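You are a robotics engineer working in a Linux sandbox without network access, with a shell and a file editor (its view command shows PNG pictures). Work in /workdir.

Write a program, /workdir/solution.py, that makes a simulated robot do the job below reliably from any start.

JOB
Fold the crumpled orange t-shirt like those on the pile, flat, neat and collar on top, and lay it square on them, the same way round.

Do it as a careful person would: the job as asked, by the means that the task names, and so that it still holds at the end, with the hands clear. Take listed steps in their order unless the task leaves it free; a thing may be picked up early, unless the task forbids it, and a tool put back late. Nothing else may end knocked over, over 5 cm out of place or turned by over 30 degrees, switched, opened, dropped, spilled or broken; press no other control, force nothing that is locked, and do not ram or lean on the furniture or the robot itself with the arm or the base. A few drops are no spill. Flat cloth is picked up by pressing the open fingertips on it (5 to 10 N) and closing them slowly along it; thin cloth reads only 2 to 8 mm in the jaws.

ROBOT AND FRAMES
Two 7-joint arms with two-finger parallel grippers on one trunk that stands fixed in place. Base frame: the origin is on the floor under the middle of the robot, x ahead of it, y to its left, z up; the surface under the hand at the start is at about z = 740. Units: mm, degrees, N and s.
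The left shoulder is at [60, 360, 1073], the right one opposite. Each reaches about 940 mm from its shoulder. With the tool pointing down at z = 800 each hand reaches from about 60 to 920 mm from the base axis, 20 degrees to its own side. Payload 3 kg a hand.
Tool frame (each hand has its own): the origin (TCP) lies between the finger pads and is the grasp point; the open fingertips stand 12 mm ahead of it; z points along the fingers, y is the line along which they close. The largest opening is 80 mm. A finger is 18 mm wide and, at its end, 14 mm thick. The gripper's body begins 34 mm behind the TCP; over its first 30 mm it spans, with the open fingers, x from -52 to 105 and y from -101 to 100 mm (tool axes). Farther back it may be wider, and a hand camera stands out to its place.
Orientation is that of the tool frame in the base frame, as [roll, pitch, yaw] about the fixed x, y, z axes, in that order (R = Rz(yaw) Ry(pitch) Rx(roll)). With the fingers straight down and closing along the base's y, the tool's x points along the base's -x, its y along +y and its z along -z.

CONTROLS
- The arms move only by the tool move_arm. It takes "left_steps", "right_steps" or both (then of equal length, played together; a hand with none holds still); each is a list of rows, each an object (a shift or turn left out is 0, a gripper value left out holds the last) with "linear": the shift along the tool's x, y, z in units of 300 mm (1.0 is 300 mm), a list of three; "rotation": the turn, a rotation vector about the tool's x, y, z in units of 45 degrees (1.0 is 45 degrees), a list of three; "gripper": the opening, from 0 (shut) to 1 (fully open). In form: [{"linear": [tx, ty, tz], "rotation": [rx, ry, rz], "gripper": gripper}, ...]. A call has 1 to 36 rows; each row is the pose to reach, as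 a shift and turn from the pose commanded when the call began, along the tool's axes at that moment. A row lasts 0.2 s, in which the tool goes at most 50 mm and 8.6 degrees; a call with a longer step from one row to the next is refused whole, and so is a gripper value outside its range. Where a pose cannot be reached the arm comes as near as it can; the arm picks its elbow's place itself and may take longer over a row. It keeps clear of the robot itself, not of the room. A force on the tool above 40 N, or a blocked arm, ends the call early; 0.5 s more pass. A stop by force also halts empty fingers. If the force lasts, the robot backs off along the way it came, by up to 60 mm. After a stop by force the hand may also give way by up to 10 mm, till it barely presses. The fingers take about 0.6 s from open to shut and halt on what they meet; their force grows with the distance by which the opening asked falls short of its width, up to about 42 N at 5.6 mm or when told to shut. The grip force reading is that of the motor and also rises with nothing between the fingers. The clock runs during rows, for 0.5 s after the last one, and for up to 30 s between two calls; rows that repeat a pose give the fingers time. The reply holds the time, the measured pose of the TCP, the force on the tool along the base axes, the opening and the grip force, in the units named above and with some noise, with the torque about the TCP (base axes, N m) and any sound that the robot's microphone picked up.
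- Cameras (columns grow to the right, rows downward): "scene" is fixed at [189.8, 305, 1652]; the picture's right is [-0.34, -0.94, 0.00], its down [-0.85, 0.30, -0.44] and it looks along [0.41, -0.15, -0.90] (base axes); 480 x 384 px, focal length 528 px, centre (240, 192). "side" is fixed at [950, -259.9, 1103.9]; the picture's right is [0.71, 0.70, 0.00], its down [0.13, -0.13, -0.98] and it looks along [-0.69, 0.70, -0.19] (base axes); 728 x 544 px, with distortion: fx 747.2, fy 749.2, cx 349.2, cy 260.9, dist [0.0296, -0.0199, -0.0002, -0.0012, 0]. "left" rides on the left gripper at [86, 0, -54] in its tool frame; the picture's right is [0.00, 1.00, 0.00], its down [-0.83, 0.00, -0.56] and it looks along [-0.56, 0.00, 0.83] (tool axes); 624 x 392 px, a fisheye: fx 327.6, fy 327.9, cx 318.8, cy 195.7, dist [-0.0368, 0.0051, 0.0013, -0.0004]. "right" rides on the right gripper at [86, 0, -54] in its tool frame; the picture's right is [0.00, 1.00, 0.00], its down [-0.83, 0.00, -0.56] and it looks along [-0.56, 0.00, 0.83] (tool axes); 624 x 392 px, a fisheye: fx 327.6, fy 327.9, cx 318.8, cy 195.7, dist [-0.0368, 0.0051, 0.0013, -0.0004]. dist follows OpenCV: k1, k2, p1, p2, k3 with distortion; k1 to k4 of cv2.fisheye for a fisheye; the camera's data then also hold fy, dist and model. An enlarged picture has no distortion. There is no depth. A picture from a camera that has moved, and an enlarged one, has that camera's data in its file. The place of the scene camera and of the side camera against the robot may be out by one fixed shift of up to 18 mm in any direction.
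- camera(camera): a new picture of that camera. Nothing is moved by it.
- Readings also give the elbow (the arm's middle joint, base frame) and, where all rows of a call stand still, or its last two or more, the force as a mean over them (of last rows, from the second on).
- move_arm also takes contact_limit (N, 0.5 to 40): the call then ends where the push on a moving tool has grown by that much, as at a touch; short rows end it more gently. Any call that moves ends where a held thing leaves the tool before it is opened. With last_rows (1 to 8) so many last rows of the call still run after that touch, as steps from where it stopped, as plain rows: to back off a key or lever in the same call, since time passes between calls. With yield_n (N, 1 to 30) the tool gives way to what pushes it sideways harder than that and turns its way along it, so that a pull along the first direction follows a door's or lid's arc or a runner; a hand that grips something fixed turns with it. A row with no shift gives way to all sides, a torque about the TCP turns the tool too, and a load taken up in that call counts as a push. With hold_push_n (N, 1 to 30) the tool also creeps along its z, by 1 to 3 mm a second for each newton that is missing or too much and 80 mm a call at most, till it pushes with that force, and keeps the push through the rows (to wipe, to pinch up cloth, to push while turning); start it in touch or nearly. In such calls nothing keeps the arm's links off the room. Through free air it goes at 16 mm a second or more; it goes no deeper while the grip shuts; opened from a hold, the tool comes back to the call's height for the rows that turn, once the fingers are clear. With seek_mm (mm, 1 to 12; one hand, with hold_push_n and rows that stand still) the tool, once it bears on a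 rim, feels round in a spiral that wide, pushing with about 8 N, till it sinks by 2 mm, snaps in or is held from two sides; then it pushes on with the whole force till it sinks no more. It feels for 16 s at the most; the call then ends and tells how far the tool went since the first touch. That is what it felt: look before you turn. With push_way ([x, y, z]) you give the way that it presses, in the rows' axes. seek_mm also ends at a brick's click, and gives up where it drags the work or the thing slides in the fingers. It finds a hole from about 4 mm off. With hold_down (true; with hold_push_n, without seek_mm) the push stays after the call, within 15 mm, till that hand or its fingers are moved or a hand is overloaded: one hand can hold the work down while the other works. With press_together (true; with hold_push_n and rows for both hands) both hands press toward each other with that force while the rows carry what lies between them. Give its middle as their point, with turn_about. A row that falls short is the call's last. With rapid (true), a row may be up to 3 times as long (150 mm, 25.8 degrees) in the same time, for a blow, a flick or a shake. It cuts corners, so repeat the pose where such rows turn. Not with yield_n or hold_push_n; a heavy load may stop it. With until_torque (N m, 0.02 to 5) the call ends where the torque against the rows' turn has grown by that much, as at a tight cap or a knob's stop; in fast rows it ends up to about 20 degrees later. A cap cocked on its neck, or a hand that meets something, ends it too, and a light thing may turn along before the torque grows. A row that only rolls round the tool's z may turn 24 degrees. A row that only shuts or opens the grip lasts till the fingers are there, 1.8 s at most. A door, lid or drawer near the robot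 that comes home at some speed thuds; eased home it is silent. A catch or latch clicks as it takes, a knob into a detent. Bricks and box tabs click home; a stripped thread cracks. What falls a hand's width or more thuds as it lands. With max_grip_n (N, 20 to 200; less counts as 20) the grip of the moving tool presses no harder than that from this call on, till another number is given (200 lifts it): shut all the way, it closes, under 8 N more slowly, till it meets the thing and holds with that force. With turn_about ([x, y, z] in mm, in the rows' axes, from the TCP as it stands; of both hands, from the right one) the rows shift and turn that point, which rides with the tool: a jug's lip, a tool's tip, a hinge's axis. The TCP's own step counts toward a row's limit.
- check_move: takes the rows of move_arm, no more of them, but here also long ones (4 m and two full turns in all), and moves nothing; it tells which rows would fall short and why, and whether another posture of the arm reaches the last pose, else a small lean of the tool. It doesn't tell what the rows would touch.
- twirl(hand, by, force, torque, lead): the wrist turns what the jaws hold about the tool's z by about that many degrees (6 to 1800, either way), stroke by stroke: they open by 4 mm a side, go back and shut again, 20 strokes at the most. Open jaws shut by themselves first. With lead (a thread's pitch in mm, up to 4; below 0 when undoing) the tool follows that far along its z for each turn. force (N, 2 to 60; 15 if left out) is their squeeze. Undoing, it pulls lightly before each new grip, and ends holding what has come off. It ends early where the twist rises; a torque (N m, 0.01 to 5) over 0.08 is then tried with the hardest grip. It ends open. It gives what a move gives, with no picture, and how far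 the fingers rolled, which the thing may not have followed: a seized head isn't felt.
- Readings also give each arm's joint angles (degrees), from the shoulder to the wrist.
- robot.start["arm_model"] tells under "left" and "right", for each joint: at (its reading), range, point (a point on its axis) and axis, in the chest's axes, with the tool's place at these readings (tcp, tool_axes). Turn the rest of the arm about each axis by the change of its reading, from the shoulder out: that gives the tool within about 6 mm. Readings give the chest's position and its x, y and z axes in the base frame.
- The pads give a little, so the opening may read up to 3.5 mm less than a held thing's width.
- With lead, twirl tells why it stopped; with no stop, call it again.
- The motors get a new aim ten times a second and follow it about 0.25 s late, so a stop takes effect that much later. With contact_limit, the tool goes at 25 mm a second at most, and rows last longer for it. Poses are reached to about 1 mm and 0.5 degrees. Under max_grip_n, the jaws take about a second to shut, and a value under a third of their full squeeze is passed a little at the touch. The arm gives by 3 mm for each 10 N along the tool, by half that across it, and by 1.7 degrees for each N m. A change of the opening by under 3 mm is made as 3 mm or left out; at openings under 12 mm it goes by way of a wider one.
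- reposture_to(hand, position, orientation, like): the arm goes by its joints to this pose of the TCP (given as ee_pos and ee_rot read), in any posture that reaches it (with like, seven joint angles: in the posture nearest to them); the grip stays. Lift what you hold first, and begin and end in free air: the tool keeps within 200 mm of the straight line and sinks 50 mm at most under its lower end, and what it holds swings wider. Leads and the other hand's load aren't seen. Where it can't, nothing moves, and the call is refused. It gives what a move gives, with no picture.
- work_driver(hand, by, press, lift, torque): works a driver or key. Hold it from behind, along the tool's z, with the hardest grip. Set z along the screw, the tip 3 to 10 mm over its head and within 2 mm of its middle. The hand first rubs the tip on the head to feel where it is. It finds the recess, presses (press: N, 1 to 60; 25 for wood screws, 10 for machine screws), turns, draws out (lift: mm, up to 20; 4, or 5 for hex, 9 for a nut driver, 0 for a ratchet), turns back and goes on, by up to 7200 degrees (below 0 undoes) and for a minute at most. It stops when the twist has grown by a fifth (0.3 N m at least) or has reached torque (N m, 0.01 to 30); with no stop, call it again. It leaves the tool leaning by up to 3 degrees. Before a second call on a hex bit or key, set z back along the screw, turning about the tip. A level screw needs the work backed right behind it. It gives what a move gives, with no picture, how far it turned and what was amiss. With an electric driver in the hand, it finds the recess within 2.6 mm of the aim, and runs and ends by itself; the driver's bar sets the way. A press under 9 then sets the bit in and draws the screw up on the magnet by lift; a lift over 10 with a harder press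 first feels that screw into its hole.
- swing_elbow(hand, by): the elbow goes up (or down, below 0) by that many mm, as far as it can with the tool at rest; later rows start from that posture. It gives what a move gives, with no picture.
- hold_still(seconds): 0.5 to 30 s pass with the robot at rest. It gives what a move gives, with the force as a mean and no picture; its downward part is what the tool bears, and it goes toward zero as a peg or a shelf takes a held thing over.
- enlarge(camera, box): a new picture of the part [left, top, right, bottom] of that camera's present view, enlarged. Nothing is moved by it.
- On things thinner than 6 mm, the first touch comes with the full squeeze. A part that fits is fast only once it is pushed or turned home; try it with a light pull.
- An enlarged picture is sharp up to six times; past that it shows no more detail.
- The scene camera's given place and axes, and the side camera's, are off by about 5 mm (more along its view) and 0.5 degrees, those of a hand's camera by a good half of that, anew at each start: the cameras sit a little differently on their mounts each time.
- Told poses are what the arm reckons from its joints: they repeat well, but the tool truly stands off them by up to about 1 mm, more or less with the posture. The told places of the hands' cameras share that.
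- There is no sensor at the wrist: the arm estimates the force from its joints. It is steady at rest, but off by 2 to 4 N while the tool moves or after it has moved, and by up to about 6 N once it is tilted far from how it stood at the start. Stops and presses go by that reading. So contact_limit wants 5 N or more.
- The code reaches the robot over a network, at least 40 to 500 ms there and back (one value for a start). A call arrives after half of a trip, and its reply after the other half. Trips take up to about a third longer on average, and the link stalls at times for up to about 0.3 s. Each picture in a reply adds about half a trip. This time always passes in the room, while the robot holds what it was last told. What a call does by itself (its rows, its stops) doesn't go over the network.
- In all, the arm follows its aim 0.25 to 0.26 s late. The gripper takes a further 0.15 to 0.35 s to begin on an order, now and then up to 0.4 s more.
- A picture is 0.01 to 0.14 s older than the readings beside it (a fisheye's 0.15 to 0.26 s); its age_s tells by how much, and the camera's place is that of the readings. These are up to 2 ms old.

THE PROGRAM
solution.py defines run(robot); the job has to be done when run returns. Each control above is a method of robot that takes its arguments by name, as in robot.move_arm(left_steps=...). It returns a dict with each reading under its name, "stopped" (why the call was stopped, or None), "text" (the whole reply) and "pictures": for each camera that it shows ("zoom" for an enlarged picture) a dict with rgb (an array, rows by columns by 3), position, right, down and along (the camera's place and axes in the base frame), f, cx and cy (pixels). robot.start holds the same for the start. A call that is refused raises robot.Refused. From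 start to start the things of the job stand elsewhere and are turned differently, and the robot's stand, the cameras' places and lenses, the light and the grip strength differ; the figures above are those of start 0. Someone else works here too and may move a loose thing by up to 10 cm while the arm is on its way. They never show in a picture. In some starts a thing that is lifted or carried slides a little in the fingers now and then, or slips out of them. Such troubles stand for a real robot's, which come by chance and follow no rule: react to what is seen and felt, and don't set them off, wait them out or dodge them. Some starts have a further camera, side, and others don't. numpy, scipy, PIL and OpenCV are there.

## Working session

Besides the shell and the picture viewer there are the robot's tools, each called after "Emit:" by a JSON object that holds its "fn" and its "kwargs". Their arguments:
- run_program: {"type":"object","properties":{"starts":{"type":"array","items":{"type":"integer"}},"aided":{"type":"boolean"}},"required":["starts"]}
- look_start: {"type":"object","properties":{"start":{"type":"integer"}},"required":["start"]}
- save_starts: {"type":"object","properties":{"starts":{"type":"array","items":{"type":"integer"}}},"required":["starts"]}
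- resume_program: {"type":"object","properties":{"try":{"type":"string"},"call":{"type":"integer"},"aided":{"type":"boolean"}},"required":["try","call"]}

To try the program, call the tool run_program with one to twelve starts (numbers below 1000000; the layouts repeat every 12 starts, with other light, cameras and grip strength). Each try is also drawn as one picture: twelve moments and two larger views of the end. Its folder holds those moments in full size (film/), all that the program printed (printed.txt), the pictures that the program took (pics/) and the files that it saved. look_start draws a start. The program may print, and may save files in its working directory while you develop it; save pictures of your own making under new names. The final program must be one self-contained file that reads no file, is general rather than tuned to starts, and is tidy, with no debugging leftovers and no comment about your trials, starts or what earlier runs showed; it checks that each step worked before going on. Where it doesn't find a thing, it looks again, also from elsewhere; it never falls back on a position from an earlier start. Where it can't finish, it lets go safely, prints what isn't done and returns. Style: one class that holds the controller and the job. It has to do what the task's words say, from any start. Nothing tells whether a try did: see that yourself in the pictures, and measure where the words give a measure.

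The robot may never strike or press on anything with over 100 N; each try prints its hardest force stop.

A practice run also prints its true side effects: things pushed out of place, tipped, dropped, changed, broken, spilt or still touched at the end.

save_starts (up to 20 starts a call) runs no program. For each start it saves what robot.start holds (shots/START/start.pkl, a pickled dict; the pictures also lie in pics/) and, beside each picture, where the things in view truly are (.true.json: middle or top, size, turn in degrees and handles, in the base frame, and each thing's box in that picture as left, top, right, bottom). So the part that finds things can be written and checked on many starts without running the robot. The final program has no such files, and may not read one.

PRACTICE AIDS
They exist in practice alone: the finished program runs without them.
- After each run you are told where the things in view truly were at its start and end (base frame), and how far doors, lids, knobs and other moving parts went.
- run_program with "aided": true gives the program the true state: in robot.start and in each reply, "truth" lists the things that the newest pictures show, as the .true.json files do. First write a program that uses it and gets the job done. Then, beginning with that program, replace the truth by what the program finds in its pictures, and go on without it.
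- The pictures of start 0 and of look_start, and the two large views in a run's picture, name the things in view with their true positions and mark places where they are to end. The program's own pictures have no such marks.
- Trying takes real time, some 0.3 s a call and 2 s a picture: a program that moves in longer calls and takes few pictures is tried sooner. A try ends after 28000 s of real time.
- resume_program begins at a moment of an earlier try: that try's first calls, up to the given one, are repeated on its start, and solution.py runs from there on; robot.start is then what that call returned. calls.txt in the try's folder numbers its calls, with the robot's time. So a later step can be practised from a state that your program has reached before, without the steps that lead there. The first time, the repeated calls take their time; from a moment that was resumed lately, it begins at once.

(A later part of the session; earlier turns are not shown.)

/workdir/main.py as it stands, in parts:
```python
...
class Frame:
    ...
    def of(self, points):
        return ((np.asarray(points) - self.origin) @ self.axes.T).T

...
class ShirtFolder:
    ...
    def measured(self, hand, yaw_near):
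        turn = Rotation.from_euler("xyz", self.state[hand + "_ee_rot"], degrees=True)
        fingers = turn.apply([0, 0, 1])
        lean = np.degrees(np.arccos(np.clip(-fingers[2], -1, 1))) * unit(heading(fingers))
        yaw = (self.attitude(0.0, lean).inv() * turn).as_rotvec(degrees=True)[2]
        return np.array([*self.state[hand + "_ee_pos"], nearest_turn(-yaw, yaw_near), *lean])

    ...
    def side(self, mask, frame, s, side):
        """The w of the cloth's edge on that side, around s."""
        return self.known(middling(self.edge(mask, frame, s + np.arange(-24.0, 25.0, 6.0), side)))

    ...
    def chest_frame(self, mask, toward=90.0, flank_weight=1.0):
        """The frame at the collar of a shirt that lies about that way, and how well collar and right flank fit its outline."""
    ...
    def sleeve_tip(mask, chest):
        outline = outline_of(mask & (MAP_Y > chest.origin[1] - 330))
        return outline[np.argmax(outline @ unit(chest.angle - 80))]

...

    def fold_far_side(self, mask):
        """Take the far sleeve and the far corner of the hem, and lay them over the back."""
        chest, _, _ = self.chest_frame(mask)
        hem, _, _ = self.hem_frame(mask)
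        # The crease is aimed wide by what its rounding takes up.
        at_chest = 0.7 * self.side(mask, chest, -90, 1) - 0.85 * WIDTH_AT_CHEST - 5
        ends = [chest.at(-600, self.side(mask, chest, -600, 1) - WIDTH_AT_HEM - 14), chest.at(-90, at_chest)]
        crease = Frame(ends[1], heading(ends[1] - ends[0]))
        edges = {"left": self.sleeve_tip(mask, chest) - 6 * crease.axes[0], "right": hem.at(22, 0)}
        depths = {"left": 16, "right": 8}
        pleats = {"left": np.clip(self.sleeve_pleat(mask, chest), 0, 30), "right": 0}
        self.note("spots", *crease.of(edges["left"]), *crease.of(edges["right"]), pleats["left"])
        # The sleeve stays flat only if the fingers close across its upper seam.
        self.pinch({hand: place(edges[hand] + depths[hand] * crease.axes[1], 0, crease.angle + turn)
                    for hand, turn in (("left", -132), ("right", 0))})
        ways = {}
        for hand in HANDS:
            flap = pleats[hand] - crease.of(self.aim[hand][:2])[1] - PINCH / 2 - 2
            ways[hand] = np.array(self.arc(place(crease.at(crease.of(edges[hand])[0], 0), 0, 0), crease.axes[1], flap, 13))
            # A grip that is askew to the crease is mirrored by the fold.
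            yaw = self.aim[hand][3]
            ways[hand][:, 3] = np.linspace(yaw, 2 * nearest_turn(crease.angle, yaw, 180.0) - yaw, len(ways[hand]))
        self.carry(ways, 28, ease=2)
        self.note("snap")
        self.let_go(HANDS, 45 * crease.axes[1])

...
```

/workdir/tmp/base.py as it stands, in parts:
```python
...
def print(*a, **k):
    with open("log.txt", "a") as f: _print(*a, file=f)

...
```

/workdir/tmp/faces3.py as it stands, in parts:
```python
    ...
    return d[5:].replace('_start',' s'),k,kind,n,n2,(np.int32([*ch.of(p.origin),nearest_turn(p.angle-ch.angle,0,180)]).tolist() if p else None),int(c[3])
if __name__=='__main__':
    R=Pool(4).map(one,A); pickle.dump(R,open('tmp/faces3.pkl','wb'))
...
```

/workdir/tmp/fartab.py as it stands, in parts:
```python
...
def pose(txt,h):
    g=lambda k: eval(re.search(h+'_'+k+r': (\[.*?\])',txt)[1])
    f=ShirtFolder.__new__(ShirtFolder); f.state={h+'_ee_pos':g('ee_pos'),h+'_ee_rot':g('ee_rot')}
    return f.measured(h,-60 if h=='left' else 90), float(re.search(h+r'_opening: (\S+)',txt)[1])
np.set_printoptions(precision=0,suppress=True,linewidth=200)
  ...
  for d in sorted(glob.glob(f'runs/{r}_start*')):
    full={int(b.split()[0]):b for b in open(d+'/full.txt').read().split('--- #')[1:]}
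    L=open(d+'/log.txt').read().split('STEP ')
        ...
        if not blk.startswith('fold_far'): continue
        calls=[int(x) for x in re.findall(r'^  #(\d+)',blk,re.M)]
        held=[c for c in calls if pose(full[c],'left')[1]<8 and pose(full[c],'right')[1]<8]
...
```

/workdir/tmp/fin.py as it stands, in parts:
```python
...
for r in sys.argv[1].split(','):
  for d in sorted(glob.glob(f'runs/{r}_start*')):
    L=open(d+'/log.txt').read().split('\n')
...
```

Emit:
{"fn": "run_program", "kwargs": {"starts": [60,61,62,63,64,65,66,67,68,69,70,71]}}

```text
start 60: the program ran to its end; ended at 442 s after 210 calls; force stops 0; side effects: none; picture: runs/043_start60/film.png
truly, at the start (base frame, mm): orange t-shirt middle [465.0, 389.0, 768.0], its own corners (two of the hem, then the upper outer ends) [[378.0, 175.0, 745.0], [296.0, 610.0, 742.0], [575.0, 418.0, 745.0], [549.0, 347.0, 741.0]], the middle of its top edge [528.0, 412.0, 779.0], 27% lying open; folded orange t-shirt middle [480.0, -94.0, 769.0], turned -89.0 degrees; folded orange t-shirt middle [486.0, -102.0, 749.0], turned -91.0 degrees
truly, at the end (base frame, mm): orange t-shirt middle [459.0, -98.0, 790.0], its own corners (two of the hem, then the upper outer ends) [[575.0, -11.0, 788.0], [542.0, -148.0, 797.0], [512.0, -75.0, 787.0], [430.0, -31.0, 791.0]], the middle of its top edge [652.0, -83.0, 781.0], 31% lying open; folded orange t-shirt middle [484.0, -94.0, 769.0], turned -88.0 degrees; folded orange t-shirt middle [490.0, -101.0, 749.0], turned -91.0 degrees

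start 61: the program ran to its end; ended at 443 s after 254 calls; force stops 0; side effects: none; picture: runs/043_start61/film.png
truly, at the start (base frame, mm): orange t-shirt middle [540.0, -131.0, 768.0], its own corners (two of the hem, then the upper outer ends) [[470.0, -351.0, 745.0], [355.0, 77.0, 742.0], [649.0, -94.0, 745.0], [627.0, -167.0, 741.0]], the middle of its top edge [602.0, -103.0, 779.0], 27% lying open; folded orange t-shirt middle [530.0, -544.0, 769.0], turned -89.0 degrees; folded orange t-shirt middle [536.0, -552.0, 749.0], turned -91.0 degrees
truly, at the end (base frame, mm): orange t-shirt middle [499.0, -541.0, 792.0], its own corners (two of the hem, then the upper outer ends) [[613.0, -496.0, 785.0], [589.0, -581.0, 787.0], [532.0, -508.0, 799.0], [490.0, -533.0, 784.0]], the middle of its top edge [668.0, -562.0, 781.0], 29% lying open; folded orange t-shirt middle [531.0, -533.0, 769.0], turned -90.0 degrees; folded orange t-shirt middle [537.0, -536.0, 749.0], turned -92.0 degrees

start 62: the program ran to its end; ended at 424 s after 245 calls; force stops 0; side effects: none; picture: runs/043_start62/film.png
truly, at the start (base frame, mm): orange t-shirt middle [577.0, 43.0, 768.0], its own corners (two of the hem, then the upper outer ends) [[457.0, -154.0, 745.0], [447.0, 289.0, 742.0], [691.0, 54.0, 745.0], [653.0, -12.0, 741.0]], the middle of its top edge [643.0, 55.0, 779.0], 27% lying open; folded orange t-shirt middle [530.0, -444.0, 769.0], turned -89.0 degrees; folded orange t-shirt middle [536.0, -452.0, 749.0], turned -91.0 degrees
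truly, at the end (base frame, mm): orange t-shirt middle [489.0, -442.0, 791.0], its own corners (two of the hem, then the upper outer ends) [[609.0, -393.0, 788.0], [581.0, -502.0, 785.0], [526.0, -412.0, 804.0], [472.0, -426.0, 784.0]], the middle of its top edge [677.0, -449.0, 781.0], 29% lying open; folded orange t-shirt middle [523.0, -435.0, 769.0], turned -91.0 degrees; folded orange t-shirt middle [529.0, -439.0, 749.0], turned -93.0 degrees

start 63: the program ran to its end; ended at 545 s after 284 calls; force stops 0; side effects: none; picture: runs/043_start63/film.png
truly, at the start (base frame, mm): orange t-shirt middle [669.0, 113.0, 768.0], its own corners (two of the hem, then the upper outer ends) [[592.0, -105.0, 745.0], [490.0, 326.0, 742.0], [778.0, 147.0, 745.0], [755.0, 75.0, 741.0]], the middle of its top edge [730.0, 139.0, 779.0], 27% lying open; folded orange t-shirt middle [630.0, -344.0, 769.0], turned -89.0 degrees; folded orange t-shirt middle [636.0, -352.0, 749.0], turned -91.0 degrees
truly, at the end (base frame, mm): orange t-shirt middle [602.0, -344.0, 791.0], its own corners (two of the hem, then the upper outer ends) [[713.0, -273.0, 792.0], [702.0, -403.0, 783.0], [652.0, -316.0, 797.0], [588.0, -314.0, 793.0]], the middle of its top edge [795.0, -346.0, 781.0], 29% lying open; folded orange t-shirt middle [624.0, -331.0, 769.0], turned -90.0 degrees; folded orange t-shirt middle [630.0, -334.0, 749.0], turned -91.0 degrees

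start 64: the program ran to its end; ended at 622 s after 315 calls; force stops 0; side effects: none; picture: runs/043_start64/film.png
truly, at the start (base frame, mm): orange t-shirt middle [631.0, 66.0, 768.0], its own corners (two of the hem, then the upper outer ends) [[534.0, -143.0, 745.0], [473.0, 295.0, 742.0], [742.0, 90.0, 745.0], [713.0, 20.0, 741.0]], the middle of its top edge [694.0, 87.0, 779.0], 27% lying open; folded orange t-shirt middle [630.0, -394.0, 769.0], turned -89.0 degrees; folded orange t-shirt middle [636.0, -402.0, 749.0], turned -91.0 degrees
truly, at the end (base frame, mm): orange t-shirt middle [574.0, 303.0, 781.0], its own corners (two of the hem, then the upper outer ends) [[564.0, 117.0, 750.0], [599.0, 89.0, 746.0], [587.0, 357.0, 861.0], [560.0, 396.0, 741.0]], the middle of its top edge [603.0, 342.0, 762.0], 17% lying open; folded orange t-shirt middle [630.0, -402.0, 769.0], turned -90.0 degrees
Trying again: the shirt does not lie square on the pile
Not done: the shirt is not folded neatly on the pile

start 65: the program ran to its end; ended at 483 s after 249 calls; force stops 0; side effects: none; picture: runs/043_start65/film.png
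truly, at the start (base frame, mm): orange t-shirt middle [676.0, -54.0, 768.0], its own corners (two of the hem, then the upper outer ends) [[557.0, -252.0, 745.0], [541.0, 191.0, 742.0], [790.0, -42.0, 745.0], [753.0, -109.0, 741.0]], the middle of its top edge [741.0, -41.0, 780.0], 27% lying open; folded orange t-shirt middle [630.0, -494.0, 769.0], turned -89.0 degrees; folded orange t-shirt middle [636.0, -502.0, 749.0], turned -91.0 degrees
truly, at the end (base frame, mm): orange t-shirt middle [602.0, -499.0, 793.0], its own corners (two of the hem, then the upper outer ends) [[720.0, -453.0, 786.0], [708.0, -542.0, 791.0], [618.0, -470.0, 805.0], [570.0, -448.0, 787.0]], the middle of its top edge [786.0, -524.0, 781.0], 28% lying open; folded orange t-shirt middle [632.0, -489.0, 769.0], turned -90.0 degrees; folded orange t-shirt middle [638.0, -493.0, 749.0], turned -92.0 degrees

start 66: the program ran to its end; ended at 521 s after 292 calls; force stops 0; side effects: none; picture: runs/043_start66/film.png
truly, at the start (base frame, mm): orange t-shirt middle [645.0, -80.0, 768.0], its own corners (two of the hem, then the upper outer ends) [[530.0, -280.0, 745.0], [509.0, 162.0, 742.0], [759.0, -66.0, 745.0], [723.0, -133.0, 741.0]], the middle of its top edge [711.0, -65.0, 779.0], 26% lying open; folded orange t-shirt middle [630.0, -494.0, 769.0], turned -89.0 degrees; folded orange t-shirt middle [636.0, -502.0, 749.0], turned -91.0 degrees
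truly, at the end (base frame, mm): orange t-shirt middle [604.0, -479.0, 792.0], its own corners (two of the hem, then the upper outer ends) [[706.0, -415.0, 784.0], [701.0, -528.0, 786.0], [651.0, -442.0, 808.0], [578.0, -445.0, 793.0]], the middle of its top edge [763.0, -491.0, 781.0], 28% lying open; folded orange t-shirt middle [634.0, -482.0, 769.0], turned -90.0 degrees

start 67: the program ran to its end; ended at 474 s after 234 calls; force stops 0; side effects: none; picture: runs/043_start67/film.png
truly, at the start (base frame, mm): orange t-shirt middle [528.0, 51.0, 768.0], its own corners (two of the hem, then the upper outer ends) [[512.0, -179.0, 745.0], [300.0, 210.0, 742.0], [625.0, 113.0, 745.0], [621.0, 37.0, 741.0]], the middle of its top edge [581.0, 93.0, 779.0], 27% lying open; folded orange t-shirt middle [480.0, -394.0, 769.0], turned -89.0 degrees; folded orange t-shirt middle [486.0, -402.0, 749.0], turned -91.0 degrees
truly, at the end (base frame, mm): orange t-shirt middle [465.0, -396.0, 791.0], its own corners (two of the hem, then the upper outer ends) [[575.0, -339.0, 792.0], [560.0, -434.0, 796.0], [510.0, -346.0, 796.0], [487.0, -419.0, 784.0]], the middle of its top edge [634.0, -400.0, 781.0], 28% lying open; folded orange t-shirt middle [493.0, -386.0, 769.0], turned -86.0 degrees

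start 68: the program ran to its end; ended at 577 s after 258 calls; force stops 0; side effects: none; picture: runs/043_start68/film.png
truly, at the start (base frame, mm): orange t-shirt middle [672.0, 204.0, 768.0], its own corners (two of the hem, then the upper outer ends) [[588.0, -11.0, 745.0], [500.0, 423.0, 742.0], [782.0, 234.0, 745.0], [756.0, 163.0, 741.0]], the middle of its top edge [734.0, 228.0, 779.0], 26% lying open; folded orange t-shirt middle [630.0, -244.0, 769.0], turned -89.0 degrees; folded orange t-shirt middle [636.0, -252.0, 749.0], turned -91.0 degrees
truly, at the end (base frame, mm): orange t-shirt middle [529.0, -235.0, 788.0], its own corners (two of the hem, then the upper outer ends) [[705.0, -183.0, 790.0], [680.0, -313.0, 786.0], [547.0, -200.0, 807.0], [506.0, -194.0, 789.0]], the middle of its top edge [681.0, -250.0, 787.0], 25% lying open; folded orange t-shirt middle [624.0, -240.0, 769.0], turned -91.0 degrees
Not done: the shirt is not folded neatly on the pile

start 69: the program ran to its end; ended at 596 s after 256 calls; force stops 0; side effects: none; picture: runs/043_start69/film.png
truly, at the start (base frame, mm): orange t-shirt middle [533.0, 46.0, 768.0], its own corners (two of the hem, then the upper outer ends) [[505.0, -183.0, 745.0], [314.0, 216.0, 742.0], [633.0, 102.0, 745.0], [626.0, 27.0, 741.0]], the middle of its top edge [588.0, 85.0, 779.0], 27% lying open; folded orange t-shirt middle [480.0, -394.0, 769.0], turned -89.0 degrees; folded orange t-shirt middle [486.0, -402.0, 749.0], turned -91.0 degrees
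truly, at the end (base frame, mm): orange t-shirt middle [445.0, -387.0, 791.0], its own corners (two of the hem, then the upper outer ends) [[564.0, -333.0, 790.0], [559.0, -449.0, 792.0], [504.0, -338.0, 794.0], [453.0, -390.0, 784.0]], the middle of its top edge [623.0, -389.0, 781.0], 29% lying open; folded orange t-shirt middle [482.0, -381.0, 769.0], turned -90.0 degrees
Trying again: the shirt slipped from the left hand

start 70: the program ran to its end; ended at 445 s after 212 calls; force stops 0; side effects: none; picture: runs/043_start70/film.png
truly, at the start (base frame, mm): orange t-shirt middle [477.0, 388.0, 768.0], its own corners (two of the hem, then the upper outer ends) [[400.0, 171.0, 745.0], [300.0, 602.0, 742.0], [587.0, 422.0, 745.0], [563.0, 350.0, 741.0]], the middle of its top edge [539.0, 414.0, 779.0], 26% lying open; folded orange t-shirt middle [480.0, -94.0, 769.0], turned -89.0 degrees; folded orange t-shirt middle [486.0, -102.0, 749.0], turned -91.0 degrees
truly, at the end (base frame, mm): orange t-shirt middle [444.0, -92.0, 792.0], its own corners (two of the hem, then the upper outer ends) [[560.0, -20.0, 788.0], [547.0, -122.0, 792.0], [430.0, -63.0, 784.0], [447.0, -33.0, 792.0]], the middle of its top edge [628.0, -118.0, 789.0], 29% lying open; folded orange t-shirt middle [482.0, -94.0, 769.0], turned -89.0 degrees; folded orange t-shirt middle [488.0, -102.0, 749.0], turned -92.0 degrees

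start 71: the program ran to its end; ended at 642 s after 282 calls; force stops 0; side effects: none; picture: runs/043_start71/film.png
truly, at the start (base frame, mm): orange t-shirt middle [540.0, -172.0, 768.0], its own corners (two of the hem, then the upper outer ends) [[439.0, -379.0, 745.0], [388.0, 61.0, 742.0], [653.0, -150.0, 745.0], [622.0, -219.0, 741.0]], the middle of its top edge [605.0, -153.0, 779.0], 26% lying open; folded orange t-shirt middle [530.0, -644.0, 769.0], turned -89.0 degrees; folded orange t-shirt middle [536.0, -652.0, 749.0], turned -91.0 degrees
truly, at the end (base frame, mm): orange t-shirt middle [528.0, -646.0, 791.0], its own corners (two of the hem, then the upper outer ends) [[643.0, -581.0, 797.0], [640.0, -686.0, 784.0], [559.0, -589.0, 804.0], [515.0, -619.0, 784.0]], the middle of its top edge [711.0, -641.0, 781.0], 28% lying open; folded orange t-shirt middle [560.0, -634.0, 769.0], turned -86.0 degrees; folded orange t-shirt middle [563.0, -633.0, 749.0], turned -88.0 degrees
```

```bash
cd /workdir; python tmp/final.py 043 60,61,62,63,64,65,66,67,68,69,70,71 4 1.05 >/dev/null 2>&1; for s in 60 61 62 63 64 65 66 67 68 69 70 71; do echo "== $s: $(grep -E '^(STEP|SETBACK|lay flaws|strip flaws|ink)' runs/043_start$s/log.txt | sed 's/^STEP //; s/ \[\[.*//; s/ flaws//; s/fold_//; s/ True/T/; s/ False/F/; s/  */ /g' | tr '\n' '|')"; grep ^inspect runs/043_start$s/log.txt | sed 's/ front.*//; s/  */ /g' | tr '\n' '|'; echo; done
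```

```text
== 60: shake_out 0F|ink 0|ink 21|near_side 0F|ink 0|lay [0.1 0.4 0.3 0.2 0.4 0.8 0.1]|far_side 1T|strip [0.2 0.8 0.8 0.4]|in_half 1T|lay_on_pile 1T|
inspect [-113. -8.9] 1.7 [172.9 220.7 147.7 154.7]|inspect [23. -9.5] 3.2 [196.9 177.2 150.1 156.7]|inspect [21.4 -9.4] 3.2 [196.9 178.7 150.5 157.1]|
== 61: shake_out 0F|ink 0|ink 89|near_side 0F|ink 0|lay [ 0.3 0.5 0.3 0.3 0.5 0.2 -0.2]|far_side 1T|strip [0.2 0.3 0.7 0.3]|in_half 1T|lay_on_pile 1T|
inspect [-98.6 -4.3] 2.1 [177.8 214.6 141.4 147.5]|inspect [28.4 -4.5] -0.9 [191.7 180.2 141.7 149.1]|inspect [25.6 1. ] 0.6 [189.8 182.7 142.1 148.4]|
== 62: shake_out 0F|ink 0|ink 39|near_side 0F|ink 0|lay [0.7 0.6 0.2 0.7 0.2 0.1 0.3]|far_side 1T|strip [0.5 0.7 0.4 0.1]|in_half 1T|lay_on_pile 1T|
inspect [-114.3 -10.4] -1.5 [175. 219. 142. 150.]|inspect [ 19.8 -12.5] 3.0 [189. 179. 142. 152.]|inspect [ 18.6 -12.8] 1.5 [187. 181. 142. 152.]|
== 63: shake_out 0F|ink 0|ink 86|near_side 0F|ink 0|lay [ 0.3 0.4 1.2 0.7 0.2 0.1 -0. ]|near_side 1T|ink 86|near_side 2F|ink 0|lay [0.2 0.5 1. 0.4 0.8 0.5 0.4]|far_side 3T|strip [0.2 1.1 0.9 0.6]|in_half 3T|lay_on_pile 3T|
inspect [-96.8 -5.2] -3.0 [176.8 215.1 136.3 151.9]|inspect [28.7 -5.1] -10.5 [192.2 175.6 137.4 153.9]|inspect [26.2 -6.2] -6.0 [194.2 175.4 138.4 154.6]|
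== 64: shake_out 0F|ink 0|ink 74|near_side 0F|ink 0|lay [0.2 0.6 0. 0.4 0.2 0.6 0.4]|far_side 1T|strip [0.5 1.4 0.4 1.3]|ink 7|near_side 1T|ink 371|near_side 2F|ink 0|lay [0.4 0.5 0.8 0.3 0.4 0.2 0.5]|far_side 3T|strip [0.4 0.3 0.5 0.5]|in_half 3T|lay_on_pile 3T|
inspect [-82.6 -28.3] -1.5 [175. 207. 134. 156.]|inspect [ 29.5 -29.7] -1.5 [193. 173. 136. 154.]|inspect [ 28.2 -29.5] -1.5 [193. 173. 138. 156.]|
== 65: shake_out 0F|ink 0|ink 99|near_side 0F|ink 0|lay [0.4 0.5 0.9 0.5 0.1 0. 0.3]|far_side 1T|strip [0.2 0.1 0.4 0.4]|in_half 1T|lay_on_pile 1T|
inspect [-86.6 -23.3] -2.0 [178. 214.8 135.3 153.2]|inspect [ 26.9 -17.7] -2.0 [193.7 174.1 135.2 157.3]|inspect [ 25.2 -18.4] -2.0 [192.8 174.2 138.2 151.8]|
== 66: shake_out 0F|ink 0|ink 88|near_side 0F|ink 0|lay [ 0.3 0.4 1. 1. 0.2 0.2 -0. ]|near_side 1T|ink 75|near_side 2F|ink 0|lay [0.3 0.6 0.1 0.6 0.5 0. 0.2]|far_side 3T|strip [0.2 0.7 0.7 0.5]|in_half 3T|lay_on_pile 3T|
inspect [-108.9 -7.7] -0.5 [176.1 221.8 149.6 140.6]|inspect [35.9 -5.1] -2.0 [190. 173.5 148.9 140.1]|inspect [33.1 -4.9] -2.0 [194. 177.5 150.9 138.2]|
== 67: shake_out 0F|ink 0|ink 73|near_side 0F|ink 0|lay [ 0.3 0.2 0.1 0.2 0.4 0.8 -0. ]|far_side 1T|strip [0.2 0.7 0.6 0.5]|in_half 1T|lay_on_pile 1T|
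inspect [-128.5 2.3] -1.2 [177.7 228.8 150.4 141.8]|inspect [32.2 -3.8] -1.2 [195.7 176.3 150.3 142.4]|inspect [31.3 0.9] -4.2 [195.6 179.8 150.9 143.6]|
== 68: shake_out 0F|ink 0|ink 106|near_side 0F|ink 0|lay [0.3 0.3 0.5 0.2 0.4 0.2 0.2]|far_side 1T|strip [0.4 1.6 1.7 1.2]|ink 0|near_side 1T|ink 440|near_side 2F|ink 0|lay [0.2 0.5 0.5 0.3 0.2 0.4 0.2]|far_side 3T|strip [0.3 1.3 1.4 1.1]|ink 0|near_side 3T|ink 429|near_side 4F|ink 0|lay [0.5 0.8 0.1 0.3 0.2 0.5 0.6]|far_side 5T|strip [0.2 0.3 0.8 0.4]|in_half 5T|lay_on_pile 5T|

== 69: shake_out 0F|SETBACK the shirt slipped from the left hand|open_out 0F|ink 0|ink 65|near_side 0F|ink 0|lay [0.5 0.5 0.5 0.2 0.2 0.4 0.4]|far_side 1T|strip [0.2 0.6 0.5 0.5]|in_half 1T|lay_on_pile 1T|
inspect [-102.4 -0.7] 2.8 [176.8 216.9 147.1 142.8]|inspect [24.1 -1.3] 1.3 [182.6 181.1 147.1 141.7]|inspect [20.2 -1.4] 1.3 [184.6 182.3 148.1 142.5]|
== 70: shake_out 0F|ink 0|ink 82|near_side 0F|ink 0|lay [ 0.4 0.2 0.1 0.4 0.1 0.4 -0.2]|far_side 1T|strip [ 0.1 0.3 0.5 -0. ]|in_half 1T|lay_on_pile 1T|
inspect [-121.5 -18.7] 14.9 [174.3 223.3 148.5 155.1]|inspect [14.2 -1.4] 4.4 [187.3 178.8 154.9 150.3]|inspect [ 12.8 -12.1] -1.6 [187.3 180.4 155.1 147.7]|
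== 71: shake_out 0F|ink 0|ink 88|near_side 0F|ink 0|lay [ 1.1 0.2 0.6 0.3 0.2 0.4 -0.2]|near_side 1T|ink 54|near_side 2F|ink 0|lay [0.6 0.8 0.1 0.4 0.5 0.2 0.6]|far_side 3T|strip [0.6 0.9 0.4 0.5]|in_half 3T|lay_on_pile 3T|
inspect [-64.5 -11.4] -1.1 [175.1 209.1 136.5 144.1]|inspect [ 25.6 -15.1] -4.1 [188.3 172.8 135.7 145.8]|inspect [ 23. -11.7] -2.6 [190.1 174.9 138.8 146.5]|
```

View /workdir/tmp/c.png

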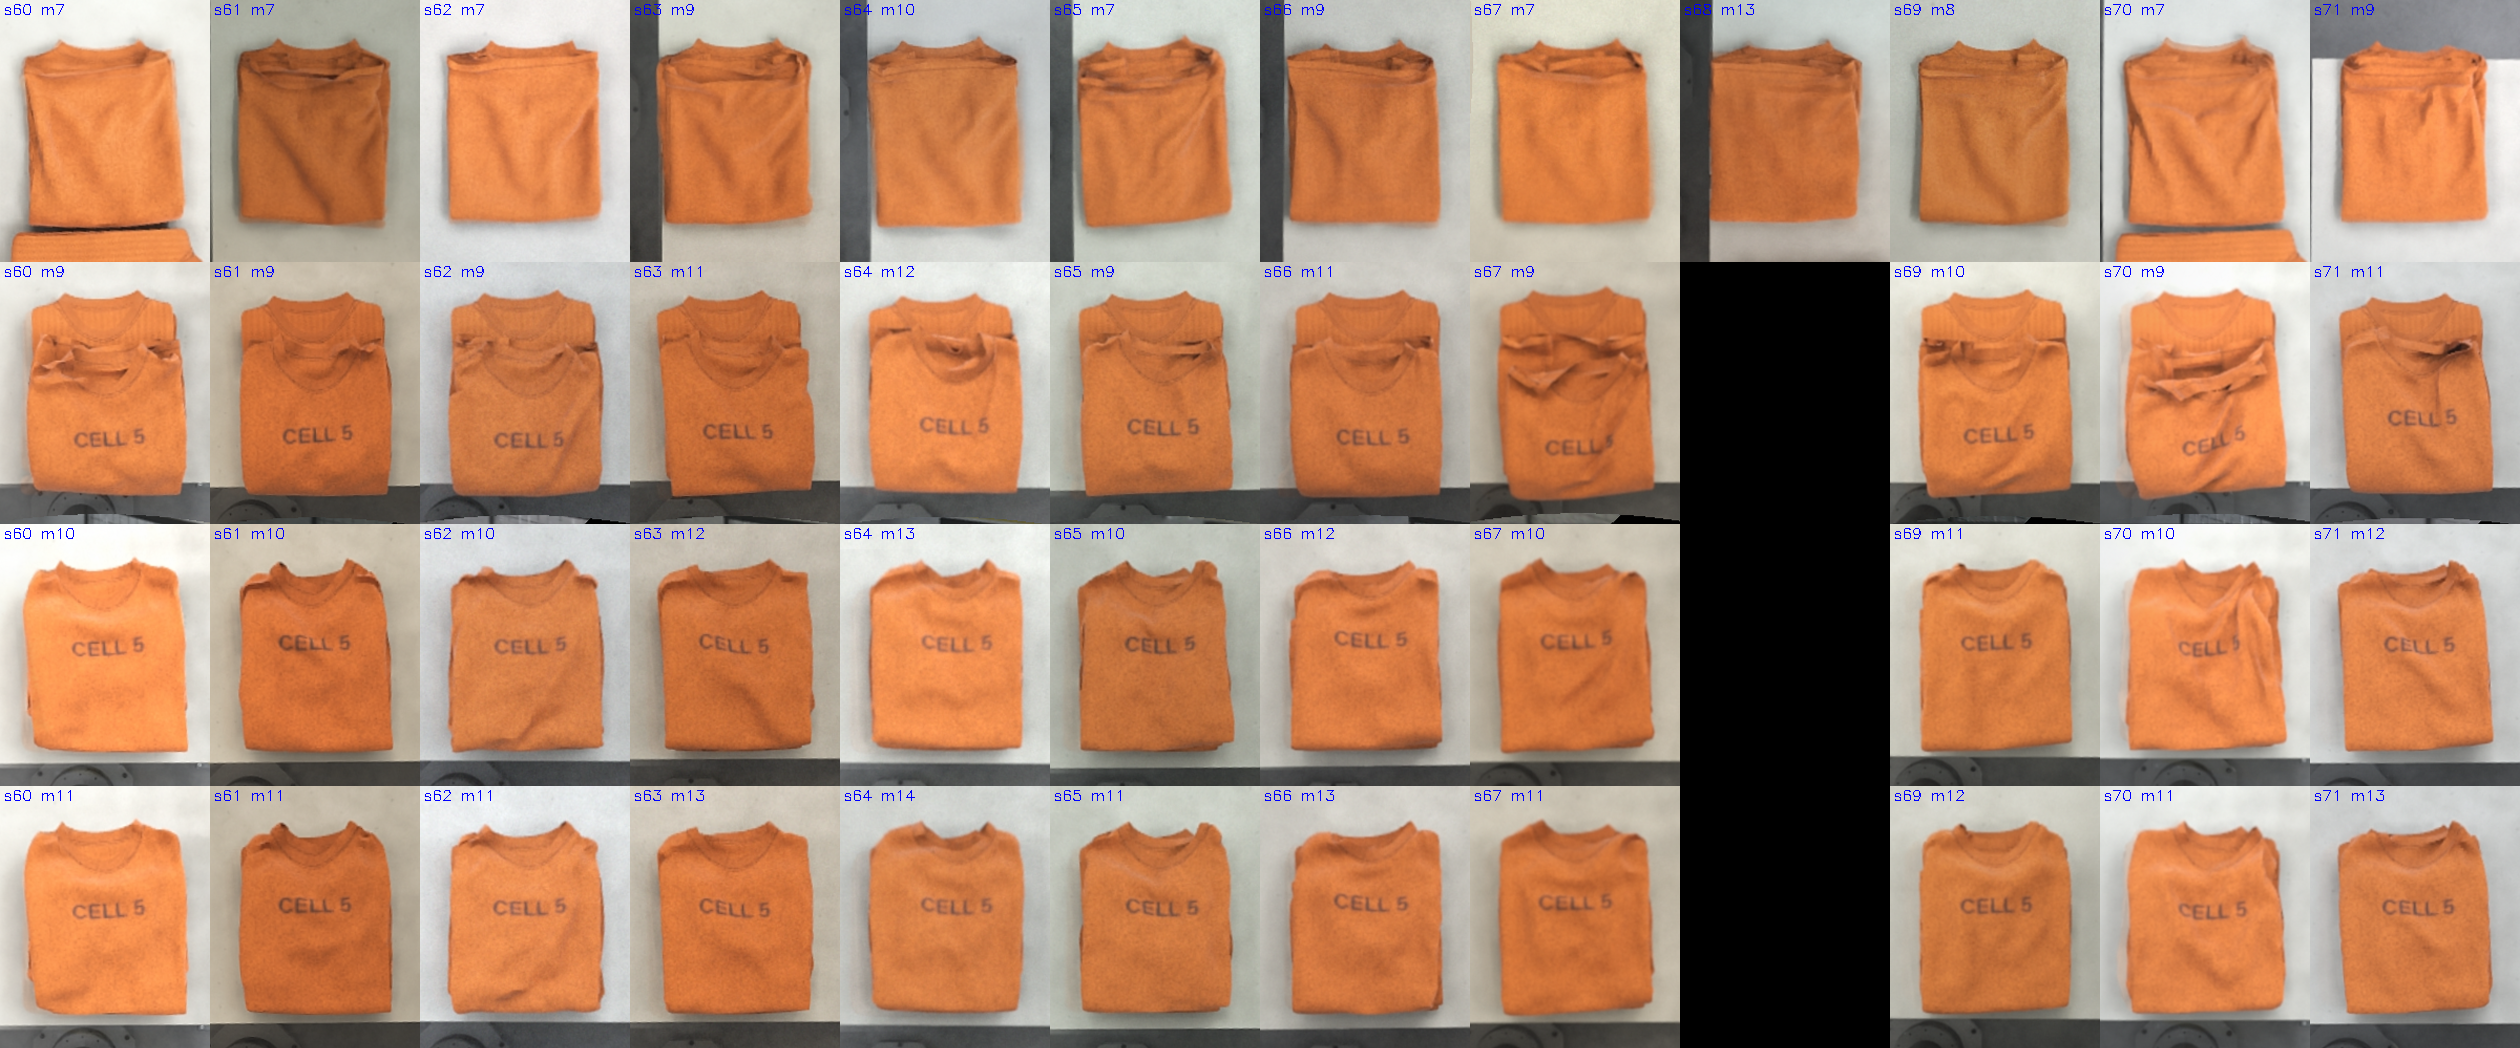

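```bash
cd /workdir; python tmp/fartab.py 043 | sed 's/np.int64//g; s/\. / /g; s/\.\]/]/g; s/  */ /g'; for s in 63 64 68; do grep -h "^strip flaws" runs/043_start$s/log.txt; done; python tmp/tiles.py 6 0.85 043:68:4,5,7,8,10,11 043:64:4,5,7,8 043:63:6,7 043:65:4,5 043:66:6,7 043:60:4,5 | tail -1
```

```text
043 s60 L [817 601 -42 3 -3] 4.2 -> [ 448 601 -138] R [702 132 81 2 9] -> [564 132 99] dy 468->469 ('waist', (-5), 'sh', 11)
043 s61 L [872 264 -33 10 -6] 4.6 -> [ 489 265 -147] R [ 752 -216 89 0 -0] -> [ 603 -215 89] dy 480->481 ('waist', (-5), 'sh', 10)
043 s62 L [861 310 -42 4 -4] 4.6 -> [ 490 309 -138] R [ 763 -164 90 -0 -0] -> [ 598 -165 90] dy 474->474 ('waist', (-3), 'sh', 5)
043 s63 L [905 347 -15 20 -5] 4.6 -> [ 537 349 -165] R [ 807 -106 90 -0 2] -> [ 648 -106 90] dy 453->455 ('waist', (-8), 'sh', 13)
043 s64 L [895 352 -20 16 -6] 5.0 -> [ 534 348 -158] R [ 805 -118 91 0 -0] -> [ 648 -120 91] dy 470->468 ('waist', (-35), 'sh', 6)
043 s64 L [881 344 -26 11 -6] 3.9 -> [ 538 339 -152] R [ 790 -111 91 0 -0] -> [ 660 -115 91] dy 456->454 ('waist', (-13), 'sh', 7)
043 s65 L [891 318 -21 15 -5] 3.6 -> [ 530 319 -159] R [ 797 -155 90 -0 0] -> [ 632 -155 90] dy 473->474 ('waist', (-7), 'sh', 3)
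043 s66 L [887 301 -27 14 -7] 4.5 -> [ 520 304 -153] R [ 785 -151 90 0 0] -> [ 621 -152 90] dy 453->455 ('waist', (-13), 'sh', 10)
043 s67 L [857 322 -41 3 -3] 3.6 -> [ 486 319 -138] R [ 752 -163 90 0 0] -> [ 597 -165 90] dy 486->484 ('waist', (-11), 'sh', 1)
043 s68 L [901 460 -10 22 -4] 4.5 -> [ 547 462 -171] R [789 -6 63 4 8] -> [658 -6 116] dy 466->468 ('waist', (-33), 'sh', 24)
043 s68 L [903 466 -1 23 -0] 3.8 -> [ 536 472 -181] R [792 -2 56 6 8] -> [637 -0 122] dy 468->472 ('waist', (-21), 'sh', 20)
043 s68 L [891 460 -10 18 -3] 5.0 -> [ 533 464 -171] R [794 3 59 6 11] -> [640 5 119] dy 457->459 ('waist', (-13), 'sh', 11)
043 s69 L [857 304 -43 4 -3] 4.2 -> [ 501 307 -139] R [ 752 -151 89 -0 0] -> [ 606 -150 89] dy 455->457 ('waist', (-7), 'sh', 7)
043 s70 L [826 606 -34 7 -4] 3.7 -> [ 443 610 -148] R [690 128 89 0 5] -> [563 130 89] dy 478->481 ('waist', (5), 'sh', 6)
043 s71 L [842 208 -42 3 -3] 5.1 -> [ 487 208 -138] R [ 754 -243 90 -0 -0] -> [ 592 -242 90] dy 451->449 ('waist', (-13), 'sh', 5)
strip flaws [0.2 1.1 0.9 0.6] [[-6, -5, -4, -1, 1, 3, 2, 0, 0, 0, -4, -6], [1, 0, 0, -4, -9, -11, -8, -6, 0, 6, 10, 13]]
strip flaws [0.5 1.4 0.4 1.3] [[-10, -12, -12, -13, -13, -12, -10, -13, -15, -18, -16, -19], [-9, -7, -9, -12, -18, -23, -23, -22, -16, -11, 6, 2]]
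strip flaws [0.4 0.3 0.5 0.5] [[2, 2, 2, 1, 1, 0, 0, -4, -6, -7, -7, -10], [7, 6, 4, 0, -3, -6, -6, -9, -5, 0, 7, 3]]
strip flaws [0.4 1.6 1.7 1.2] [[-12, -14, -13, -14, -12, -12, -12, -11, -12, -13, -15, -18], [-5, -5, -9, -12, -17, -18, -20, -22, -18, 2, 24, -11]]
strip flaws [0.3 1.3 1.4 1.1] [[-20, -14, -11, -8, -7, -4, -4, -6, -6, -4, -8, -11], [1, -3, -6, -13, -12, -15, -15, -11, -3, 0, 20, 16]]
strip flaws [0.2 0.3 0.8 0.4] [[-4, -2, -1, 0, 1, 0, -2, -5, -5, -5, -3, -6], [7, 4, 3, -3, -5, -6, -5, -8, -2, 0, 11, 7]]
```

View /workdir/tmp/c.png

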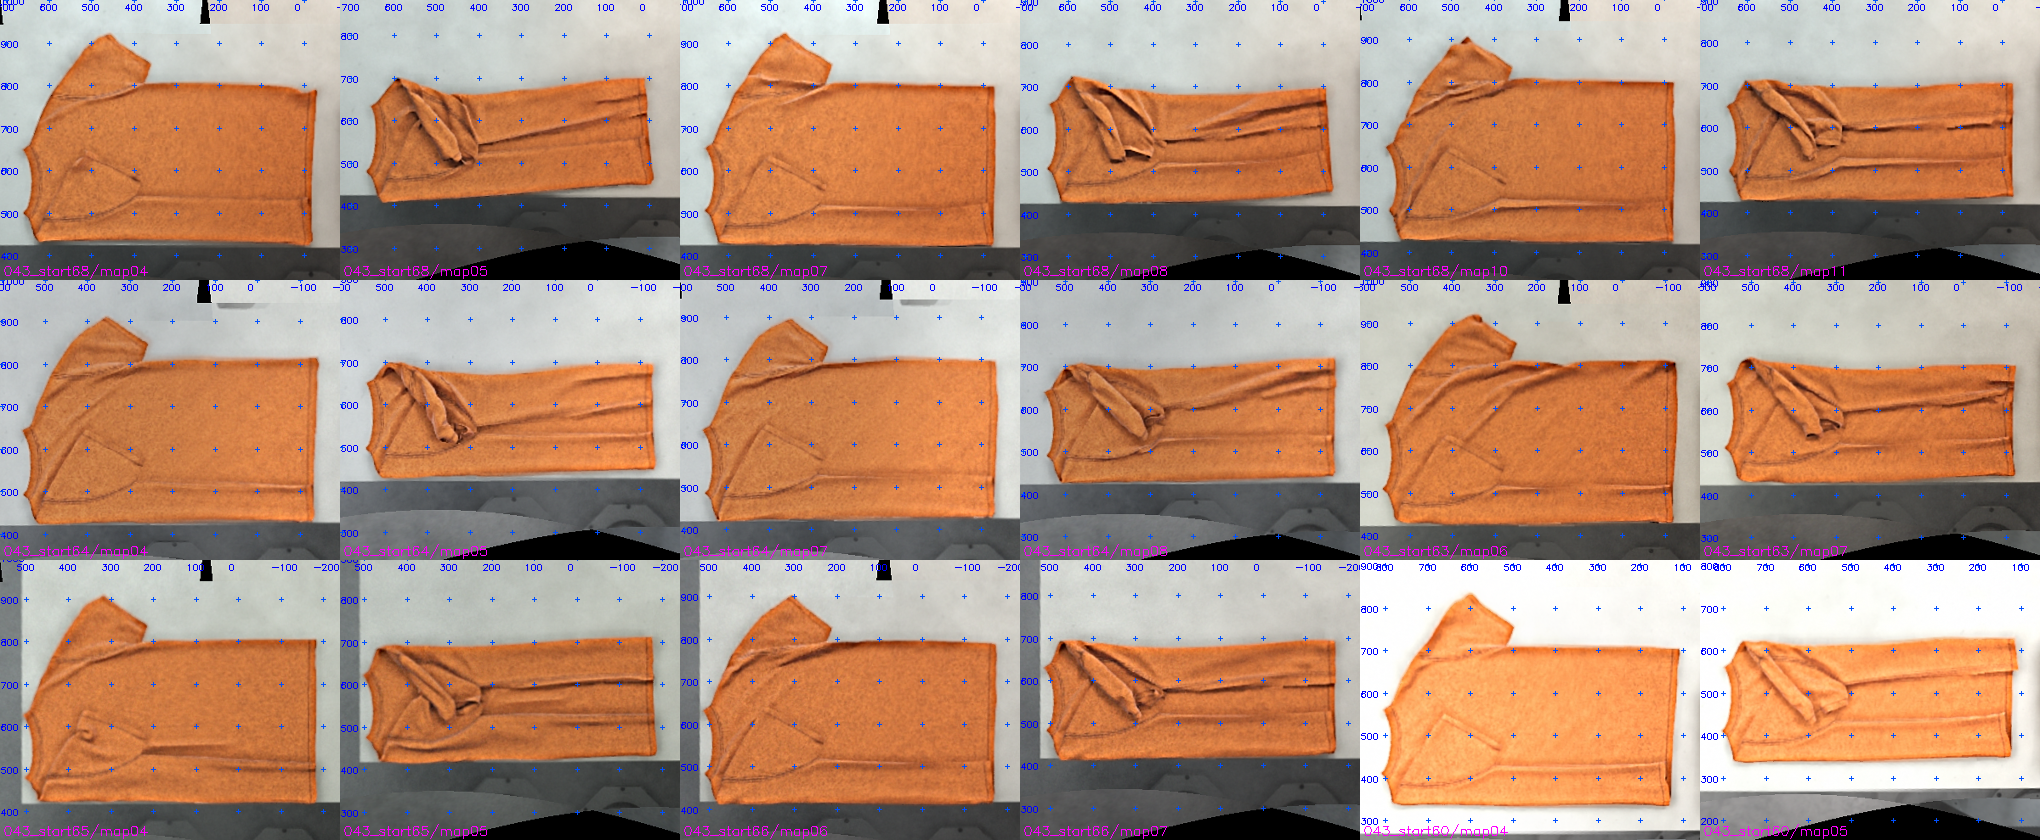

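```bash
cd /workdir; cat > tmp/farreg.py <<'E'
import sys,re,glob,pickle,numpy as np,cv2
sys.path.insert(0,'.')
from main import *
from multiprocessing import Pool
f=ShirtFolder.__new__(ShirtFolder)
def pose(txt,h):
    g=lambda k: eval(re.search(h+'_'+k+r': (\[.*?\])',txt)[1])
    f.state={h+'_ee_pos':g('ee_pos'),h+'_ee_rot':g('ee_rot')}
    return f.measured(h,-60 if h=='left' else 90), float(re.search(h+r'_opening: (\S+)',txt)[1])
def one(d):
    out=[]
    full={int(b.split()[0]):b for b in open(d+'/full.txt').read().split('--- #')[1:]}
    T=open(d+'/log.txt').read(); near=float(re.search(r'table (\S+)',T)[1])
    for blk in T.split('STEP '):
        if not blk.startswith('fold_far') or 'strip flaws' not in blk: continue
        calls=[int(x) for x in re.findall(r'^  #(\d+)',blk,re.M)]
        held=[c for c in calls if pose(full[c],'left')[1]<8 and pose(full[c],'right')[1]<8]
        k=int(re.search(r'^map (\d+)',blk,re.M)[1])
        m0,m1=[cv2.imread(f'{d}/map{j:02d}.png',-1)[...,3]==255 for j in (k-1,k)]
        ch=f.chest_frame(m0)[0]; tip=ch.of(f.sleeve_tip(m0,ch))
        S=[-90,-300,-600]
        n0=[f.side(m0,ch,s,1) for s in S]; n1=[f.side(m1,ch,s,1) for s in S]; f0=[f.side(m0,ch,s,-1) for s in (-350,-600)]; f1=[f.side(m1,ch,s,-1) for s in S]
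        la,ra=pose(full[held[0]],'left'),pose(full[held[0]],'right')
        out.append((d[5:].replace('_start',' s'),[near,int(blk.split()[1]),la[0][3],ra[0][3],*tip,n0[0],n0[1]-f0[0],n0[2]-f0[1],*np.subtract(n1,n0),*np.subtract(n1,f1)]))
    return out
if __name__=='__main__':
    R=sum(Pool(4).map(one,[d for r in sys.argv[1].split(',') for d in sorted(glob.glob(f'runs/{r}_start*'))]),[])
    pickle.dump(R,open('tmp/farreg.pkl','wb'))
    print('          near flips lyaw ryaw tip_s tip_w n0 W350 W600 | dn90 dn300 dn600 | W90 W300 W600')
    for n,v in sorted(R,key=lambda r:r[1][2]): print(n.ljust(8),*['%4d'%round(x) for x in v])
E
python tmp/farreg.py 035,036,037,043
```

```text
          near flips lyaw ryaw tip_s tip_w n0 W350 W600 | dn90 dn300 dn600 | W90 W300 W600
035 s9    270    1  -43   89 -191 -356  149  380  365   -1   -6  -14  294  284  277
043 s69   274    1  -43   89 -195 -349  134  376  375   -2   -5  -12  273  269  277
035 s10   272    5  -42   83 -177 -345  134  376  371    1   -5  -14  276  277  283
035 s1    320    1  -42   89 -185 -365  138  381  375   -2   -6  -10  271  268  274
043 s60   268    1  -42   81 -184 -358  142  378  370   -2   -6  -13  282  273  277
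037 s21   268    1  -42   90 -175 -361  142  384  383   -4   -7  -13  283  277  275
043 s71   322    3  -42   90 -181 -341  140  379  380   -2   -6  -14  269  261  259
036 s1    318    1  -42   90 -173 -366  138  371  370   -4   -7  -14  282  273  268
035 s0    270    1  -42   78 -179 -361  136  372  373   -2   -8  -16  275  271  280
035 s7    268    1  -42   90 -171 -361  142  377  375    0   -6  -12  289  279  281
043 s62   320    1  -42   90 -180 -352  141  387  384   -4   -8  -13  283  271  278
043 s67   262    1  -41   90 -173 -361  138  373  378    0   -4  -10  273  267  281
037 s13   318    1  -41   91 -165 -356  144  378  379    2   -1  -12  277  271  277
036 s2    316    1  -37   89 -171 -361  146  383  382   -2   -5  -12  285  276  279
037 s14   318    1  -36   90 -173 -366  144  374  365    0   -7  -14  289  279  275
035 s2    316    1  -36   90 -175 -365  144  379  383   -2   -6  -14  283  275  275
043 s70   272    1  -34   89 -179 -366  140  371  368    2   -3  -12  291  281  276
043 s61   320    1  -33   89 -167 -365  142  385  380   -2   -4  -14  289  268  276
036 s4    414    3  -33   90 -207 -342  142  386  380   -5   -9  -11  276  265  279
037 s19   270    1  -31   89 -173 -362  148  383  375   -4   -6  -12  285  282  283
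036 s9    272    1  -28   89 -181 -365  146  382  377   -2   -4  -12  293  283  283
043 s66   416    3  -27   90 -199 -353  140  381  385   -1   -4  -12  280  261  273
035 s6    420    3  -27   90 -171 -345  136  383  378    2    0  -10  281  271  277
043 s64   420    3  -26   91 -204 -344  130  368  368   -5   -4   -9  278  267  278
037 s12   268    1  -24   63 -172 -360  136  379  385   -4   -6  -10  276  269  281
035 s6    420    1  -23   90 -188 -348  136  387  383   -1   -7  -12  270  263  276
036 s6    418    1  -23   90 -196 -352  133  382  386   -4   -8  -16  274  263  263
043 s65   418    1  -21   90 -189 -351  129  377  384    8    0  -12  277  268  278
035 s5    416    1  -21   90 -190 -356  138  383  383   -1   -8  -16  282  264  275
043 s64   420    1  -20   91 -196 -348  139  382  379   -7   -7  -16  268  236  250
037 s16   418    1  -19   89 -200 -344  140  390  383   -1   -4  -12  279  270  275
035 s4    414    3  -17   90 -185 -357  147  389  382    0   -6  -14  294  282  280
035 s3    420    1  -16   89 -173 -357  134  375  381   10    8  -18  271  245  245
035 s3    420    3  -15   89 -178 -356  141  386  388    0   -7  -13  290  272  274
043 s63   422    3  -15   90 -192 -347  150  387  379   -2   -4  -10  284  267  263
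043 s68   424    5  -10   59 -177 -341  140  383  379    0   -4  -10  284  263  271
043 s68   424    1  -10   63 -187 -353  134  371  370   24   14  -20  283  241  251
037 s20   418    1  -10   77 -199 -353  142  385  379   -6   -7  -12  283  266  277
035 s8    418    3   -6   60 -171 -365  127  377  383   -3   -8  -14  281  261  272
043 s68   424    3   -1   56 -175 -353  144  383  379    0   -2  -22  291  254  251
035 s8    418    1    3   61 -180 -358  140  384  381    2   -2   -4  255  283  286
```

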